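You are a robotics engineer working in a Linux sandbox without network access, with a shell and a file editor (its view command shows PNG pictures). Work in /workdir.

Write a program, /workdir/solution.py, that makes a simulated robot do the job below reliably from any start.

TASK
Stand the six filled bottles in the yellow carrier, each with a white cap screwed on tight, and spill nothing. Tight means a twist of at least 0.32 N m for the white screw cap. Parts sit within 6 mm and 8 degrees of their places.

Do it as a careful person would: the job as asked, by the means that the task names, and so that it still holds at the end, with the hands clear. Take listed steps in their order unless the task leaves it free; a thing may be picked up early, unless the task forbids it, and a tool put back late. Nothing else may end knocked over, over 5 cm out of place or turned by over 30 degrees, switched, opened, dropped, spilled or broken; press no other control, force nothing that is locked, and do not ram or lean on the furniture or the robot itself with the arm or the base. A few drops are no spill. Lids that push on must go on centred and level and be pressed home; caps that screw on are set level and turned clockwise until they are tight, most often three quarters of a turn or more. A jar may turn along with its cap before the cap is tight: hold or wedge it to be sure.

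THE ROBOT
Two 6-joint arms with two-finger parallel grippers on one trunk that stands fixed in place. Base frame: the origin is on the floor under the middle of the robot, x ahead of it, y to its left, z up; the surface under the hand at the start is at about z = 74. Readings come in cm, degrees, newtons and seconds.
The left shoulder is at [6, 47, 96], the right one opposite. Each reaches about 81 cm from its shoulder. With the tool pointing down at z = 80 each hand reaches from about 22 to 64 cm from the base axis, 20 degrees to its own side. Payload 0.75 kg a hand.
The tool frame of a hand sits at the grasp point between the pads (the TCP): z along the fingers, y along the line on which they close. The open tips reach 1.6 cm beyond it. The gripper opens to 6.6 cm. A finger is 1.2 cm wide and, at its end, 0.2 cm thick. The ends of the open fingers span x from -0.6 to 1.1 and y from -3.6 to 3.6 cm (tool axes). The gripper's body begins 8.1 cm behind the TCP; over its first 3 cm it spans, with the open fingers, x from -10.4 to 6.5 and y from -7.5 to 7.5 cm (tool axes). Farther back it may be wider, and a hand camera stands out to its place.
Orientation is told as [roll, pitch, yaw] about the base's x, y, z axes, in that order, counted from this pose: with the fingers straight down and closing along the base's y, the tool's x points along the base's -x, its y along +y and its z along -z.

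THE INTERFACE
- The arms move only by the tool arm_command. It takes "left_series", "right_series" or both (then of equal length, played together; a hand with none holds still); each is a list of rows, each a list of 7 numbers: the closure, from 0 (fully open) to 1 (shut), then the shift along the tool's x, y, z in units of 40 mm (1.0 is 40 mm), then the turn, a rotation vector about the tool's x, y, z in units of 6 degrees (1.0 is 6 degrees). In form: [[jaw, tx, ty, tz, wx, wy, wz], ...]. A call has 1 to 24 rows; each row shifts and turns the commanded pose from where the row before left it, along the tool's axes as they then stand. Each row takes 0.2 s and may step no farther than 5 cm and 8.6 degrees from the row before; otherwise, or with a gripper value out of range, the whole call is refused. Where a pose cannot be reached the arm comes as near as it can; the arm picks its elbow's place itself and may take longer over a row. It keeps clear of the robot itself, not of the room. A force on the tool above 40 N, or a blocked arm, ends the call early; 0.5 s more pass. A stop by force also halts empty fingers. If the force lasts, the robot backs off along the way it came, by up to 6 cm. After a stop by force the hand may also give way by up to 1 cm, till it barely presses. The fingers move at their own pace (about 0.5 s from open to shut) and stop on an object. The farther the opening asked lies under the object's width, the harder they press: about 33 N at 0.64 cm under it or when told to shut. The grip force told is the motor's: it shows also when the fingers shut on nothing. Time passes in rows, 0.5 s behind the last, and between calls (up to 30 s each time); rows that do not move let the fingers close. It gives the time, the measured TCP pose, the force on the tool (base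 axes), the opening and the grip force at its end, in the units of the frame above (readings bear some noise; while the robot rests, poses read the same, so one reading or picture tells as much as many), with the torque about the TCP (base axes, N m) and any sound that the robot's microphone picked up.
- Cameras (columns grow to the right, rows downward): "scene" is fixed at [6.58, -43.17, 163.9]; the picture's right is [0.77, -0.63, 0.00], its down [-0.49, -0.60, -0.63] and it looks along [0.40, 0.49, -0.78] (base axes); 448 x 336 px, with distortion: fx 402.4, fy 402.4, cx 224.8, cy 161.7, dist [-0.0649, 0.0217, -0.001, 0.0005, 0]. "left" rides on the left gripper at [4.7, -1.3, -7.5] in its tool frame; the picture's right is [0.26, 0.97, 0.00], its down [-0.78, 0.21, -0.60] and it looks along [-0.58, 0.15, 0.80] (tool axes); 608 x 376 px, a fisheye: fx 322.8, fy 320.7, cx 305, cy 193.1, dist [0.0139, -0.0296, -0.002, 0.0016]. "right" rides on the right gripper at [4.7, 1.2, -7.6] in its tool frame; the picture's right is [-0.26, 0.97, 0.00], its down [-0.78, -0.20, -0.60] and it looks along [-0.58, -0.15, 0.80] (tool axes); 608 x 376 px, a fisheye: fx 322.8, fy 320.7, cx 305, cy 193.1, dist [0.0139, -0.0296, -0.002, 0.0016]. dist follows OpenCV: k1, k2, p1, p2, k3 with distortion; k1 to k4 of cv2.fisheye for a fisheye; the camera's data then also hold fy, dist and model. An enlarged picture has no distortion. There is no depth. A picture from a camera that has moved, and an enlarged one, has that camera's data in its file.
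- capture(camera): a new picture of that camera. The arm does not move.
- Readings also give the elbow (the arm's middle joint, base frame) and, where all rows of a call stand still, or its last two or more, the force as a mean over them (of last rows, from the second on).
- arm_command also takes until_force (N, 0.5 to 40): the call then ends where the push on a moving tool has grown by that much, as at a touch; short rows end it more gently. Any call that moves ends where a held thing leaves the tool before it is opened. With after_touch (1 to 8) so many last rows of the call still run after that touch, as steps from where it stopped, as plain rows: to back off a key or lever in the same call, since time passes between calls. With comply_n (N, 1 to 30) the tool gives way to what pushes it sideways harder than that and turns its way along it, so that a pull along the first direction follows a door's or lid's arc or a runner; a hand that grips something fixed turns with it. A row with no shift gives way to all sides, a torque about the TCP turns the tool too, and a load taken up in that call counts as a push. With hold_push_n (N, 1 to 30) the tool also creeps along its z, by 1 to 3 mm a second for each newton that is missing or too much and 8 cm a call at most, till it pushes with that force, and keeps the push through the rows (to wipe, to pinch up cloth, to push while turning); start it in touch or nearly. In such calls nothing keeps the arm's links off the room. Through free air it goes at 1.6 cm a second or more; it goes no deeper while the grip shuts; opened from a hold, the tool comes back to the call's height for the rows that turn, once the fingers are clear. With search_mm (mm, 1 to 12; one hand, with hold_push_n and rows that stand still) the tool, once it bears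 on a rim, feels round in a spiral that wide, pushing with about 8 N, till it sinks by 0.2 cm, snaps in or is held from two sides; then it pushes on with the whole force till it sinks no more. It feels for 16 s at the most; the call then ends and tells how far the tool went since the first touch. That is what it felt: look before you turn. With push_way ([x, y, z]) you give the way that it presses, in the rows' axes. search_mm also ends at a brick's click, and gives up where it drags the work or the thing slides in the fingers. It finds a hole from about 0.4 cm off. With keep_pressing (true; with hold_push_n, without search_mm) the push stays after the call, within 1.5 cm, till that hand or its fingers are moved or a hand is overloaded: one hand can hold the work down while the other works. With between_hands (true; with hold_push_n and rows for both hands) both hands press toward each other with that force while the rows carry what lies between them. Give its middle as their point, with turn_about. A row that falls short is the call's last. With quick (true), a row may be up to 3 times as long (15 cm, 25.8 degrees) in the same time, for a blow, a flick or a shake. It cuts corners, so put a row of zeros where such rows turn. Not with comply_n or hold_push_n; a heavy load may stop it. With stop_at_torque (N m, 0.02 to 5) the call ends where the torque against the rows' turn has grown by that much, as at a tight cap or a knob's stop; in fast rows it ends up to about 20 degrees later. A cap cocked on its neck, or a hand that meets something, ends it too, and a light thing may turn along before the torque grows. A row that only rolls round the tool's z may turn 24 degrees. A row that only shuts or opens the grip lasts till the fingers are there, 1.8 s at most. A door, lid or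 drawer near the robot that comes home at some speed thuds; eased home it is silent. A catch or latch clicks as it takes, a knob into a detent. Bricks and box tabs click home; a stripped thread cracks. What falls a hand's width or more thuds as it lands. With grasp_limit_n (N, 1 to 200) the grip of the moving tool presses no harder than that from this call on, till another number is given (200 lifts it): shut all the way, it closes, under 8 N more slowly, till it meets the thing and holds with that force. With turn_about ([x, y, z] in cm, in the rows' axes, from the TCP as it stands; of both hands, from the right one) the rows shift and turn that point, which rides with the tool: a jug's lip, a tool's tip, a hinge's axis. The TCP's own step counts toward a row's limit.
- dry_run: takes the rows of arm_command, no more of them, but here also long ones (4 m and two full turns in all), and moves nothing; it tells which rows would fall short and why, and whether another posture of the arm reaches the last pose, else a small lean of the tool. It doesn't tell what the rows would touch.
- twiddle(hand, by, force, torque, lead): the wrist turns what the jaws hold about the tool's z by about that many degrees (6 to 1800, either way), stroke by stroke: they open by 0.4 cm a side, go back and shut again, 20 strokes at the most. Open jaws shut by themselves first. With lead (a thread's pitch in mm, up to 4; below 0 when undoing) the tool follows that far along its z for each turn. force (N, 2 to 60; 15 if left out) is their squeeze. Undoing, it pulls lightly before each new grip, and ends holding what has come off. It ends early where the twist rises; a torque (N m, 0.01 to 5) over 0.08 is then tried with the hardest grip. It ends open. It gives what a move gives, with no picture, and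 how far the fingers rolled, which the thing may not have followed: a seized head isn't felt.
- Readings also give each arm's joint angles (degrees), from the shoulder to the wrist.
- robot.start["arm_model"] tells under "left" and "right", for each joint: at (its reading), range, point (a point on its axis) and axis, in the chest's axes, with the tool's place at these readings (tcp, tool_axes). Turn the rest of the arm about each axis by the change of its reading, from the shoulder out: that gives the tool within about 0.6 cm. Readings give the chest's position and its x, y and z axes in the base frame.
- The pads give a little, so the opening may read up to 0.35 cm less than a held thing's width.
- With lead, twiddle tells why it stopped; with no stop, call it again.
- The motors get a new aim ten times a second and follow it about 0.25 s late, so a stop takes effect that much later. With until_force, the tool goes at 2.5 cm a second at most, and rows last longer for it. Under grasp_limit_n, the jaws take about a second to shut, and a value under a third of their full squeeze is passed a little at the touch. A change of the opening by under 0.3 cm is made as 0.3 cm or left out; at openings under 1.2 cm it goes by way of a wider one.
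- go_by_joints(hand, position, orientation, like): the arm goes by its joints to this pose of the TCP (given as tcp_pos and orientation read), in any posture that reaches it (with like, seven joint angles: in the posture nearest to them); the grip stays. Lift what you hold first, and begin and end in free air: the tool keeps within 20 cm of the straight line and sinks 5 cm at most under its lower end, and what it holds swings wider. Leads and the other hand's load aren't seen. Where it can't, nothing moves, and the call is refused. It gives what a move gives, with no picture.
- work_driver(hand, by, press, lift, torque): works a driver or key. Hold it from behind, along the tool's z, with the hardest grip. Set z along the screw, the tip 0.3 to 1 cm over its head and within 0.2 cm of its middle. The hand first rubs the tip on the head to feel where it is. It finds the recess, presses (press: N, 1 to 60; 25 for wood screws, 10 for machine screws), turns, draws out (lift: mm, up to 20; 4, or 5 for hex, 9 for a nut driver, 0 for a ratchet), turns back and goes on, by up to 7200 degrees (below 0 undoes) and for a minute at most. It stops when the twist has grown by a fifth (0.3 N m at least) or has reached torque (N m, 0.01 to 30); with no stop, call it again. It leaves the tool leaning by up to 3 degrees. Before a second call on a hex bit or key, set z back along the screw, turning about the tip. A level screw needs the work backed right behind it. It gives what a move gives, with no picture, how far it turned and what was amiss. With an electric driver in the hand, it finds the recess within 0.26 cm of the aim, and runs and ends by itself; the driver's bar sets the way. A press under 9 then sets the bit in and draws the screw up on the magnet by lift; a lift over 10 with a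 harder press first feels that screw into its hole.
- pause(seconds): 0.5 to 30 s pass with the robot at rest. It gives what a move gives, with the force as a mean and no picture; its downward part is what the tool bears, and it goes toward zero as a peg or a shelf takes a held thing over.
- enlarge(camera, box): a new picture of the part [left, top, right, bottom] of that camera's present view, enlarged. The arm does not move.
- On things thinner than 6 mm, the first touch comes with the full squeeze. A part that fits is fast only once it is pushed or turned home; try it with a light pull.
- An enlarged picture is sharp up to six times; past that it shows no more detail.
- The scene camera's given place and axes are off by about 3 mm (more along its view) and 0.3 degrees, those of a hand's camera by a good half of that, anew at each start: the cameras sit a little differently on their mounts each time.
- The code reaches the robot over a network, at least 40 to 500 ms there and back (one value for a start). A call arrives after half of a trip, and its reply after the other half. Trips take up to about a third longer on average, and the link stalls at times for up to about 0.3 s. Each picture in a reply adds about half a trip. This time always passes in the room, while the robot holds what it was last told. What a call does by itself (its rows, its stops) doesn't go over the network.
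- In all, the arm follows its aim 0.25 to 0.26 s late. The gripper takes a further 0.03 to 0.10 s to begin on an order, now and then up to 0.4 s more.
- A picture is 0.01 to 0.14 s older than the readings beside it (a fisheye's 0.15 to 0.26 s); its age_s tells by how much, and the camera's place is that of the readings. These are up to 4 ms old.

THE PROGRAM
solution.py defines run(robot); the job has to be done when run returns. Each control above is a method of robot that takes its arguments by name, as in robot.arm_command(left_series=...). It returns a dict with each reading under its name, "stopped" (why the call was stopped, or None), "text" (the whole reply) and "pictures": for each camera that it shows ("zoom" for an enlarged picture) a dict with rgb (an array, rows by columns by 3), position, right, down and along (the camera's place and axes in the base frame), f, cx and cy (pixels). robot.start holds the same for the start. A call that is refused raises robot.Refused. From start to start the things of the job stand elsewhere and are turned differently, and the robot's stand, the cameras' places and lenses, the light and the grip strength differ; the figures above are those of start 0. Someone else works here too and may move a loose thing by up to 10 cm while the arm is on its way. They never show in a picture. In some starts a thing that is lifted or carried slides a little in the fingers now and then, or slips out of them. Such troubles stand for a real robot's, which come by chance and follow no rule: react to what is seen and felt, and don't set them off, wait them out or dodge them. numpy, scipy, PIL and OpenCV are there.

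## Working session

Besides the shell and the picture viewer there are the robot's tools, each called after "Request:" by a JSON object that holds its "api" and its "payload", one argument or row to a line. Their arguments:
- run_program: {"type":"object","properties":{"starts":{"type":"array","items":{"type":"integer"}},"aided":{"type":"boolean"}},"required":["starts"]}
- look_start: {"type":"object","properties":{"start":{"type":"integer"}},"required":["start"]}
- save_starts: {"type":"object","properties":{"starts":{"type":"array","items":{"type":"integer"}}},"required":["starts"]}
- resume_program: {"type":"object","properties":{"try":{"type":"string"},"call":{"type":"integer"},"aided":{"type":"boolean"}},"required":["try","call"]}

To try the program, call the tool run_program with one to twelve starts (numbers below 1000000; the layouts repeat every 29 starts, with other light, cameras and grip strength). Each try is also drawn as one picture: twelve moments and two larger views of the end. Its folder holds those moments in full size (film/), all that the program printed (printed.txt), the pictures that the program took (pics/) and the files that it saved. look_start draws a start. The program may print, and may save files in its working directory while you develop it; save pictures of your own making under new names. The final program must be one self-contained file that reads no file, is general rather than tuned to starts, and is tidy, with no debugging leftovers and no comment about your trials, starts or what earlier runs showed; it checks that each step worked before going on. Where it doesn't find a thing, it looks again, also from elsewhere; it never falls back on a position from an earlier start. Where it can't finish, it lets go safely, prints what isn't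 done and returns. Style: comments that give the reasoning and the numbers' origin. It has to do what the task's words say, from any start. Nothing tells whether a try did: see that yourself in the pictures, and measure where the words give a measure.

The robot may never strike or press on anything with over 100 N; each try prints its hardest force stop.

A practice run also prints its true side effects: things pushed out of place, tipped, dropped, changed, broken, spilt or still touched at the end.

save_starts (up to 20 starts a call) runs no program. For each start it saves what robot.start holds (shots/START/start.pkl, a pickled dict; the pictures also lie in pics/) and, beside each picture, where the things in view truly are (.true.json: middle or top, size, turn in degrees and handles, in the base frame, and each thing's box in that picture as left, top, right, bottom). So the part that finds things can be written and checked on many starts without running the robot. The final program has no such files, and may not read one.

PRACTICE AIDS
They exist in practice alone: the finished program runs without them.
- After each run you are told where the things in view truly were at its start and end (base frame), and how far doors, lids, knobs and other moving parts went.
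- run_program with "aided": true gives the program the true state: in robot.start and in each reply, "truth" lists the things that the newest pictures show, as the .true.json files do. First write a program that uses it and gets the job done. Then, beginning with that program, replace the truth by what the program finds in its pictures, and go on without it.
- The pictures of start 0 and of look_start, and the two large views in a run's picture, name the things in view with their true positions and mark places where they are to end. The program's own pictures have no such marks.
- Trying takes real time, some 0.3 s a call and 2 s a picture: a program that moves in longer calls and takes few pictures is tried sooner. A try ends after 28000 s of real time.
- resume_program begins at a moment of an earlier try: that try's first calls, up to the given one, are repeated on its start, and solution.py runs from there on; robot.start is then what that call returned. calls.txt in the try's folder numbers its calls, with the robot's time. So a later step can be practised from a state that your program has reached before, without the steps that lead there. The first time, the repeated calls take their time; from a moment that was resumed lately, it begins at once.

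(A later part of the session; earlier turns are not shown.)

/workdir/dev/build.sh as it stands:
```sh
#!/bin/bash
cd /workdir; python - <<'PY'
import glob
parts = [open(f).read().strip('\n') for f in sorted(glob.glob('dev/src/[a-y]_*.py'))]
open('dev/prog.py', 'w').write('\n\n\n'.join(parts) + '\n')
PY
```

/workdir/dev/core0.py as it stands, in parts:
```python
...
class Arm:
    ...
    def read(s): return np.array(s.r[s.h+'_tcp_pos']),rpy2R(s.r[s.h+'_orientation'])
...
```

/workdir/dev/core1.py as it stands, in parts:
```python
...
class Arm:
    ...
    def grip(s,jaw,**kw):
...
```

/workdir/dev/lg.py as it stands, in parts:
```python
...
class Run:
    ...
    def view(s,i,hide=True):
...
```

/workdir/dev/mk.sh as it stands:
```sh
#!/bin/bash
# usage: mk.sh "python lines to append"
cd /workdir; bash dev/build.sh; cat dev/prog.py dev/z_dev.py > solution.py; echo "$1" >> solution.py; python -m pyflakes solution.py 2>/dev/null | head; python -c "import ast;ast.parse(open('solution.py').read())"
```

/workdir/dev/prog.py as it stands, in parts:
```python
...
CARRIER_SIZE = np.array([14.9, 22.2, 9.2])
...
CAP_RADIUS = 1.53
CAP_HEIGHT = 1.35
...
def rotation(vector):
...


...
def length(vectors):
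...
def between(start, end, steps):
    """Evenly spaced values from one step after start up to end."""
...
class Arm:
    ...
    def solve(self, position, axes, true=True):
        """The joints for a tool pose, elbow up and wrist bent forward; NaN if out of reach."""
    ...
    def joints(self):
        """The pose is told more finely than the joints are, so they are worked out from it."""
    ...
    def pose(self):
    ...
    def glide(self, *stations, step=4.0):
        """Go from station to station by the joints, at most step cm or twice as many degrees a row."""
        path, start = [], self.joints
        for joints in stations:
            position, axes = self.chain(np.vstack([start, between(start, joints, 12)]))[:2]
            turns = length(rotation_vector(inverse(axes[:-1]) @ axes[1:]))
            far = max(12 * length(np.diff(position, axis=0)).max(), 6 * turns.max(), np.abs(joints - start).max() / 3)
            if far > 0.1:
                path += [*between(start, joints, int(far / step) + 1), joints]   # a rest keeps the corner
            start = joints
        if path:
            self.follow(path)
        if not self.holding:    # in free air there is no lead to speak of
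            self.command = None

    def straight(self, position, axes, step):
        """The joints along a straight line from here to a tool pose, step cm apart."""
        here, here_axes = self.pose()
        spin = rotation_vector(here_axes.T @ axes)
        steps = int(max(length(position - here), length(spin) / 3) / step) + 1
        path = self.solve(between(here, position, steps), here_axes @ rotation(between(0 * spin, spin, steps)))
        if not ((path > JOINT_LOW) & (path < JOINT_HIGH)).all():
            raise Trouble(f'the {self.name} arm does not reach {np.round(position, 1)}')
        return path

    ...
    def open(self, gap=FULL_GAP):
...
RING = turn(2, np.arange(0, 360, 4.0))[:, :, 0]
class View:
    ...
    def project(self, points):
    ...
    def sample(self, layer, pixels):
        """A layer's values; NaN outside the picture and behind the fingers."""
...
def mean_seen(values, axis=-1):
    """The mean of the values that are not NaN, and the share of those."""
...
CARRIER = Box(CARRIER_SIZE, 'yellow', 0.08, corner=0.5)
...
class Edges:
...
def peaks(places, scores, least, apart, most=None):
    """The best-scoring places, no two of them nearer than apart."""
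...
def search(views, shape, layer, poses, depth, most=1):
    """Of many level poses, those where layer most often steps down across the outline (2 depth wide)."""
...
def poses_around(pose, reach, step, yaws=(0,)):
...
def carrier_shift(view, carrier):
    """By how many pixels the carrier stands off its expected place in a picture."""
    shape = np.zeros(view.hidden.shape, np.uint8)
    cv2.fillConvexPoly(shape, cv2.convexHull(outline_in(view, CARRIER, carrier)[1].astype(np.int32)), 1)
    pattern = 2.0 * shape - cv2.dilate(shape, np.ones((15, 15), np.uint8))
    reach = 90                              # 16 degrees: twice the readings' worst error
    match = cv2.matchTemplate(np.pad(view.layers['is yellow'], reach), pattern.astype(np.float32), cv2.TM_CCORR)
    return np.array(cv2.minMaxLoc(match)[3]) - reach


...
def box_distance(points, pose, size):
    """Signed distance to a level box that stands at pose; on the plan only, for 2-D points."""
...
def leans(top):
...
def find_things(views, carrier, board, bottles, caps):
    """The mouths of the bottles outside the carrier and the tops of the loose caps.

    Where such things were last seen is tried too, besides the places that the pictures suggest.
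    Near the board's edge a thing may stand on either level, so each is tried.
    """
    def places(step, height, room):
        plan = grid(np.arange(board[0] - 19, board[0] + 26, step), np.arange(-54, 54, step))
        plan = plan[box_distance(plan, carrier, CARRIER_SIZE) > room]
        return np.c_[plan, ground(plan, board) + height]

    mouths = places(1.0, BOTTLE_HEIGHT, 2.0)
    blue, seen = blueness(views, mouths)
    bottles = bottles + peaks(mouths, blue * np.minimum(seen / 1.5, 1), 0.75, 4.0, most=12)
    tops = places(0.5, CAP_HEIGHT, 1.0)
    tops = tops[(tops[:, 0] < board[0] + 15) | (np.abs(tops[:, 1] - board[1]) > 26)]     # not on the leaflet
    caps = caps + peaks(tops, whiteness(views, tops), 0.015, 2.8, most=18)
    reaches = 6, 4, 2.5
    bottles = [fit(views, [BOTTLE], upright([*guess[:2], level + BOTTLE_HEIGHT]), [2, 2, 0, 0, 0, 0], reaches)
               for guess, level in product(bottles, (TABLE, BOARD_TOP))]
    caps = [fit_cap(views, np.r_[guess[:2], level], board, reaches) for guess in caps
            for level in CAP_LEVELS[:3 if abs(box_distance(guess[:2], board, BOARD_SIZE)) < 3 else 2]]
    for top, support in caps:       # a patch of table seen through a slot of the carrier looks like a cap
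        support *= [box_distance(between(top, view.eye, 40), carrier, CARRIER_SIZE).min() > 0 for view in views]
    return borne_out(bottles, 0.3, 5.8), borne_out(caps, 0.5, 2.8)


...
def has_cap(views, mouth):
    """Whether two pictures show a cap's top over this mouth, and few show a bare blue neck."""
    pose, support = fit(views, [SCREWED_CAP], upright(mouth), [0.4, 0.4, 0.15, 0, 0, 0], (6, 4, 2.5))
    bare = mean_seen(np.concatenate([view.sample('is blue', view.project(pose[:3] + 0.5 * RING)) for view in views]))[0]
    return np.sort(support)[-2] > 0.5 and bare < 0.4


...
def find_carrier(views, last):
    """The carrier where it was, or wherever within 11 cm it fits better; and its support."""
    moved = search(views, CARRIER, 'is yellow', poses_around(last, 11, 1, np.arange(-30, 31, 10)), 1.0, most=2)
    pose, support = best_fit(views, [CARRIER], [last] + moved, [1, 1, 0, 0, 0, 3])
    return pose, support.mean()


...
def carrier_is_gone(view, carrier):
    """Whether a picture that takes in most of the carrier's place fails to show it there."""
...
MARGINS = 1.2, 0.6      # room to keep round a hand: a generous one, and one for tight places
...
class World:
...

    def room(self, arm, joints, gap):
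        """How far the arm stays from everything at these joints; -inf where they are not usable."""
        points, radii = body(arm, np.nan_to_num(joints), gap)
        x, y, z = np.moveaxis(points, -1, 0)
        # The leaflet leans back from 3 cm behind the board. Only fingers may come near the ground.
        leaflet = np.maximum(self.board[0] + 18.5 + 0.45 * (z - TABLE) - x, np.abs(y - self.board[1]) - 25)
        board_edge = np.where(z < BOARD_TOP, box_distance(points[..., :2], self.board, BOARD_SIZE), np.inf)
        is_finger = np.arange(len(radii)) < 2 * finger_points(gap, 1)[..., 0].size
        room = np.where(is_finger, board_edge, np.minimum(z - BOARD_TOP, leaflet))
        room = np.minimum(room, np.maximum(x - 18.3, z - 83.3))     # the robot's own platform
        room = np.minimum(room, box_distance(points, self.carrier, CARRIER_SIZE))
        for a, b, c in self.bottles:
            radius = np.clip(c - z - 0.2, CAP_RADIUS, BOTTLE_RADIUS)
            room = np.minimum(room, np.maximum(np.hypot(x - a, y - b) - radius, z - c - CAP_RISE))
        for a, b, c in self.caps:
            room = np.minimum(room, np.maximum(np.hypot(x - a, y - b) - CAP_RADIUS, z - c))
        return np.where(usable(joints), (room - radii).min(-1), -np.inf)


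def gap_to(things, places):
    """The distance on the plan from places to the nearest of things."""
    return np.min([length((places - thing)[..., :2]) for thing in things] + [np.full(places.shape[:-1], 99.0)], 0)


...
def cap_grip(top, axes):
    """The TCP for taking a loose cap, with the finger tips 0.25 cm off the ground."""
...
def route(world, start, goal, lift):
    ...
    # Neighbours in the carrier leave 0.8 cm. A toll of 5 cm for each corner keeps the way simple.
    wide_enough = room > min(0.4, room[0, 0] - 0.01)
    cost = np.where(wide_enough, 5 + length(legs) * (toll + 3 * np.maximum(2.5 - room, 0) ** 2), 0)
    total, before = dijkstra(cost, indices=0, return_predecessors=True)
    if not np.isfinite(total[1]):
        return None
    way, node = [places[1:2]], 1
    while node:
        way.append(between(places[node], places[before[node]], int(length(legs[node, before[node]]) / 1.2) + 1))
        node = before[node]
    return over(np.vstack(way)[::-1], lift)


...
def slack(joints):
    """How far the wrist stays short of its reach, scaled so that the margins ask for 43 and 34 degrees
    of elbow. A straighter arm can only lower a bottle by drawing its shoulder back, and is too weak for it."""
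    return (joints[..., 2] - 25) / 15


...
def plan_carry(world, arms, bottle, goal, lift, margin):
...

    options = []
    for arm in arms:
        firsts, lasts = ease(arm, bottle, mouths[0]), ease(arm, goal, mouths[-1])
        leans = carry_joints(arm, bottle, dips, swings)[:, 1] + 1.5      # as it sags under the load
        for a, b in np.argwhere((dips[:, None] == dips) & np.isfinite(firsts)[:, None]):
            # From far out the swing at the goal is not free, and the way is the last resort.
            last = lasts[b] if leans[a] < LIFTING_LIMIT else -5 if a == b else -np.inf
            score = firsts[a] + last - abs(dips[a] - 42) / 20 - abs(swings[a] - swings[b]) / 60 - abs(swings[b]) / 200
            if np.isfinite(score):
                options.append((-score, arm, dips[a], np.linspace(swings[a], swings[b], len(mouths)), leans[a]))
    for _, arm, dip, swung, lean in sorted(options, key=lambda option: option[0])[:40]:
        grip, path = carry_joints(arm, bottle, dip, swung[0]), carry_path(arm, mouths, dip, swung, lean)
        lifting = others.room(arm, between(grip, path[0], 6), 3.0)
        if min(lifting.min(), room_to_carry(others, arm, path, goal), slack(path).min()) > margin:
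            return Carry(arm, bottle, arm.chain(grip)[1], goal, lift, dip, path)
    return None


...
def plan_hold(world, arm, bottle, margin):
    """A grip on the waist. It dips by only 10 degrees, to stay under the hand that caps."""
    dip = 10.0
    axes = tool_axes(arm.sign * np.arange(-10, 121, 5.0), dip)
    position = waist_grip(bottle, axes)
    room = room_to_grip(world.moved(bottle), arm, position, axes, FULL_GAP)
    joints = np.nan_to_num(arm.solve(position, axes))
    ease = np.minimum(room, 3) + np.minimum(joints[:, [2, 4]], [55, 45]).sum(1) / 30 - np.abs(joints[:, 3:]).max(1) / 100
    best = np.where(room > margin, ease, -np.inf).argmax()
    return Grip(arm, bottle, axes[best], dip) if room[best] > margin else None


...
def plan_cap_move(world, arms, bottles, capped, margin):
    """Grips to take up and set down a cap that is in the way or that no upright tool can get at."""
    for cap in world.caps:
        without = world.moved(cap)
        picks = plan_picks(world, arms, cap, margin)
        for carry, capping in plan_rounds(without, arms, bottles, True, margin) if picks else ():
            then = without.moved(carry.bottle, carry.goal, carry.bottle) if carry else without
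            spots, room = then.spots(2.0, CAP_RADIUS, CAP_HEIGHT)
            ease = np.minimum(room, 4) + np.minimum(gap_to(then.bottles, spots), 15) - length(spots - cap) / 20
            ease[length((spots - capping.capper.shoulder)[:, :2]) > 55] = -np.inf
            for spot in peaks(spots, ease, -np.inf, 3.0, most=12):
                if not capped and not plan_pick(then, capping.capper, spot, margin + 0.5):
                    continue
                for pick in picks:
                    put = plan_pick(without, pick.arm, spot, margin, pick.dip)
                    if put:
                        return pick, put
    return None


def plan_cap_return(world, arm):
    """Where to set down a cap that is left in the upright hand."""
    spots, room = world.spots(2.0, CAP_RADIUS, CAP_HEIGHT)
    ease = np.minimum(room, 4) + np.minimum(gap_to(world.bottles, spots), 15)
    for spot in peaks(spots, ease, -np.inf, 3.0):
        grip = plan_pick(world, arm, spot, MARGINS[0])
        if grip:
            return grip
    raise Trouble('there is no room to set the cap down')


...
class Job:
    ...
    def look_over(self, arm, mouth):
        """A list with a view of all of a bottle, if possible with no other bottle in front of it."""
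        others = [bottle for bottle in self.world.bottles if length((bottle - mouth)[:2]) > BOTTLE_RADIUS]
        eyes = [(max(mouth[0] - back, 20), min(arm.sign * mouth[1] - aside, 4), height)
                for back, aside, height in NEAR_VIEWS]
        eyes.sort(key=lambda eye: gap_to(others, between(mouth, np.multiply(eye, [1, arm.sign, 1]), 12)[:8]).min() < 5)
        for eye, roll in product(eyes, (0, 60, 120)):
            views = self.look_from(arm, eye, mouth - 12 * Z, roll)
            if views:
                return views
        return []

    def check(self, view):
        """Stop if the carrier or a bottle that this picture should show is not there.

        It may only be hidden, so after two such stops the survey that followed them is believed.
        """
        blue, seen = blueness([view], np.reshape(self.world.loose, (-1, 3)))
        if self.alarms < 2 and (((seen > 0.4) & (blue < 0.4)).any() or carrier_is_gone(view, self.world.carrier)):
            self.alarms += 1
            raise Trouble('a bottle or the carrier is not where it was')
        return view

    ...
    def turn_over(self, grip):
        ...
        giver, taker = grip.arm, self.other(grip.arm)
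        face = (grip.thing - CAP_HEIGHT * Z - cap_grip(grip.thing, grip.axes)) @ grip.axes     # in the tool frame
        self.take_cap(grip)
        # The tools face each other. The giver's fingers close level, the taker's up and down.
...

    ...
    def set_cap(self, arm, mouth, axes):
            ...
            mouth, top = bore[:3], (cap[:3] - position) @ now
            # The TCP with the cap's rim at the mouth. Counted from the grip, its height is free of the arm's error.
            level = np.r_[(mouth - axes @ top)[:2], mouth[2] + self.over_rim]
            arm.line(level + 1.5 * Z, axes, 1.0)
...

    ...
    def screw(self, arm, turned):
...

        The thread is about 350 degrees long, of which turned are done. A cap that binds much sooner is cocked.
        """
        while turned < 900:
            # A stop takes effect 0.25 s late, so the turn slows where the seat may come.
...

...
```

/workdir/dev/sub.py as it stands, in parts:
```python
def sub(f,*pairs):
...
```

```bash
cd /workdir/dev; python - <<'EOF'
from sub import sub
sub('b_arm.py',
("""            far = max(12 * length(np.diff(position, axis=0)).max(), 6 * turns.max(), np.abs(joints - start).max() / 3)
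""", """            shifts = length(np.diff(position, axis=0))
            far = max(12 * shifts.max(), 6 * turns.max(), np.abs(joints - start).max() / 3)
"""),
("""        path = self.solve(between(here, position, steps), here_axes @ rotation(between(0 * spin, spin, steps)))
""", """        turns = rotation(between(0 * spin, spin, steps))
        path = self.solve(between(here, position, steps), here_axes @ turns)
"""))
sub('c_vision.py',
("""    pattern = 2.0 * shape - cv2.dilate(shape, np.ones((15, 15), np.uint8))
""", """    pattern = 2 * shape.astype(np.float32) - cv2.dilate(shape, np.ones((15, 15), np.uint8))
"""),
("""reach), pattern.astype(np.float32), cv2.TM_CCORR)""", """reach), pattern, cv2.TM_CCORR)"""))
sub('d_find.py',
("""        support *= [box_distance(between(top, view.eye, 40), carrier, CARRIER_SIZE).min() > 0 for view in views]
""", """        rays = [between(top, view.eye, 40) for view in views]
        support *= [box_distance(ray, carrier, CARRIER_SIZE).min() > 0 for ray in rays]
"""),
("""    bare = mean_seen(np.concatenate([view.sample('is blue', view.project(pose[:3] + 0.5 * RING)) for view in views]))[0]
    return np.sort(support)[-2] > 0.5 and bare < 0.4
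""", """    blue = np.concatenate([view.sample('is blue', view.project(pose[:3] + 0.5 * RING)) for view in views])
    return np.sort(support)[-2] > 0.5 and mean_seen(blue)[0] < 0.4
"""),
("""    moved = search(views, CARRIER, 'is yellow', poses_around(last, 11, 1, np.arange(-30, 31, 10)), 1.0, most=2)
""", """    around = poses_around(last, 11, 1, np.arange(-30, 31, 10))
    moved = search(views, CARRIER, 'is yellow', around, 1.0, most=2)
"""))
sub('e_plan.py',
("""    return np.min([length((places - thing)[..., :2]) for thing in things] + [np.full(places.shape[:-1], 99.0)], 0)
""", """    gaps = [length((places - thing)[..., :2]) for thing in things]
    return np.min(gaps + [np.full(places.shape[:-1], 99.0)], 0)
"""),
("""        way.append(between(places[node], places[before[node]], int(length(legs[node, before[node]]) / 1.2) + 1))
""", """        steps = int(length(legs[node, before[node]]) / 1.2) + 1
        way.append(between(places[node], places[before[node]], steps))
"""),
('''    """How far the wrist stays short of its reach, scaled so that the margins ask for 43 and 34 degrees
    of elbow. A straighter arm can only lower a bottle by drawing its shoulder back, and is too weak for it."""
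''', '''    """How far the wrist stays short of its reach, scaled so that MARGINS ask for 43 and 34 degrees of elbow.

    A straighter arm can only lower a bottle by drawing its shoulder back, and is too weak for that.
    """
'''),
("""            score = firsts[a] + last - abs(dips[a] - 42) / 20 - abs(swings[a] - swings[b]) / 60 - abs(swings[b]) / 200
            if np.isfinite(score):
                options.append((-score, arm, dips[a], np.linspace(swings[a], swings[b], len(mouths)), leans[a]))
""", """            cost = abs(dips[a] - 42) / 20 + abs(swings[a] - swings[b]) / 60 + abs(swings[b]) / 200
            if np.isfinite(last):
                swung = np.linspace(swings[a], swings[b], len(mouths))
                options.append((cost - firsts[a] - last, arm, dips[a], swung, leans[a]))
"""),
("""    ease = np.minimum(room, 3) + np.minimum(joints[:, [2, 4]], [55, 45]).sum(1) / 30 - np.abs(joints[:, 3:]).max(1) / 100
""", """    bent, twisted = np.minimum(joints[:, [2, 4]], [55, 45]).sum(1), np.abs(joints[:, 3:]).max(1)
    ease = np.minimum(room, 3) + bent / 30 - twisted / 100
"""),
("""            ease = np.minimum(room, 4) + np.minimum(gap_to(then.bottles, spots), 15) - length(spots - cap) / 20
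            ease[length((spots - capping.capper.shoulder)[:, :2]) > 55] = -np.inf
""", """            ease -= length(spots - cap) / 20
            ease[length((spots - capping.capper.shoulder)[:, :2]) > 55] = -np.inf
"""),
("""            spots, room = then.spots(2.0, CAP_RADIUS, CAP_HEIGHT)
            ease -=""", """            spots, ease = then.cap_spots()
            ease -="""),
("""    spots, room = world.spots(2.0, CAP_RADIUS, CAP_HEIGHT)
    ease = np.minimum(room, 4) + np.minimum(gap_to(world.bottles, spots), 15)
    for spot in peaks(spots, ease, -np.inf, 3.0):
""", """    for spot in peaks(*world.cap_spots(), -np.inf, 3.0):
"""),
("""    def room(self, arm, joints, gap):
""", '''    def cap_spots(self):
        """Places for a loose cap, and how easily a hand gets at each."""
        spots, room = self.spots(2.0, CAP_RADIUS, CAP_HEIGHT)
        return spots, np.minimum(room, 4) + np.minimum(gap_to(self.bottles, spots), 15)

    def room(self, arm, joints, gap):
'''))
sub('f_job.py',
("""        eyes.sort(key=lambda eye: gap_to(others, between(mouth, np.multiply(eye, [1, arm.sign, 1]), 12)[:8]).min() < 5)
        for eye, roll in product(eyes, (0, 60, 120)):
""", """
        def is_blocked(eye):
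            return gap_to(others, between(mouth, np.multiply(eye, [1, arm.sign, 1]), 12)[:8]).min() < 5

        for eye, roll in product(sorted(eyes, key=is_blocked), (0, 60, 120)):
"""),
("""        if self.alarms < 2 and (((seen > 0.4) & (blue < 0.4)).any() or carrier_is_gone(view, self.world.carrier)):
""", """        missing = (seen > 0.4) & (blue < 0.4)
        if self.alarms < 2 and (missing.any() or carrier_is_gone(view, self.world.carrier)):
"""),
("""        face = (grip.thing - CAP_HEIGHT * Z - cap_grip(grip.thing, grip.axes)) @ grip.axes     # in the tool frame
""", """        # The middle of the cap's closed side, in the tool frame.
        face = (grip.thing - CAP_HEIGHT * Z - cap_grip(grip.thing, grip.axes)) @ grip.axes
"""),
("""            # The TCP with the cap's rim at the mouth. Counted from the grip, its height is free of the arm's error.
""", """            # The TCP with the cap's rim at the mouth. Its height counts from the one read when the
            # cap was taken, so that the arm's own error drops out.
"""),
("""        The thread is about 350 degrees long, of which turned are done. A cap that binds much sooner is cocked.
""", """        The thread is about 350 degrees long, of which turned are done. A cap that binds much
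        sooner is cocked.
"""))
EOF
cd ..; bash dev/build.sh; awk 'length>110 {print FILENAME": "FNR": "length": "$0}' dev/src/*.py; python - <<'EOF'
import ast,re,collections
src=open('/workdir/dev/prog.py').read(); t=ast.parse(src)
names=collections.Counter(re.findall(r'[A-Za-z_]\w*',src))
defs=[n.name for n in ast.walk(t) if isinstance(n,(ast.FunctionDef,ast.ClassDef))]+[x.id for n in t.body if isinstance(n,ast.Assign) for tg in n.targets for x in ast.walk(tg) if isinstance(x,ast.Name)]
print([d for d in defs if names[d]<2])
EOF
timeout 500 python dev/t8.py 0 0 10 26 2>&1 | tail -12
```

```text
['run']
0 [49.6  1. ]  -ll -rr rrl(32,53) lll rrr cl70 lll t11
10 [54.6 -9. ]  rrr(34,52) rrr cl70 rrr lll cl70 <34> llr(39,44) cl55 llr t43
26 [49.6 -9. ]  lll(33,53) rrr lrr lll cr70 rrr cr55 rrr t16
```

```bash
cd /workdir; bash dev/mk.sh ""; wc -l solution.py
```

```text
1992 solution.py
```

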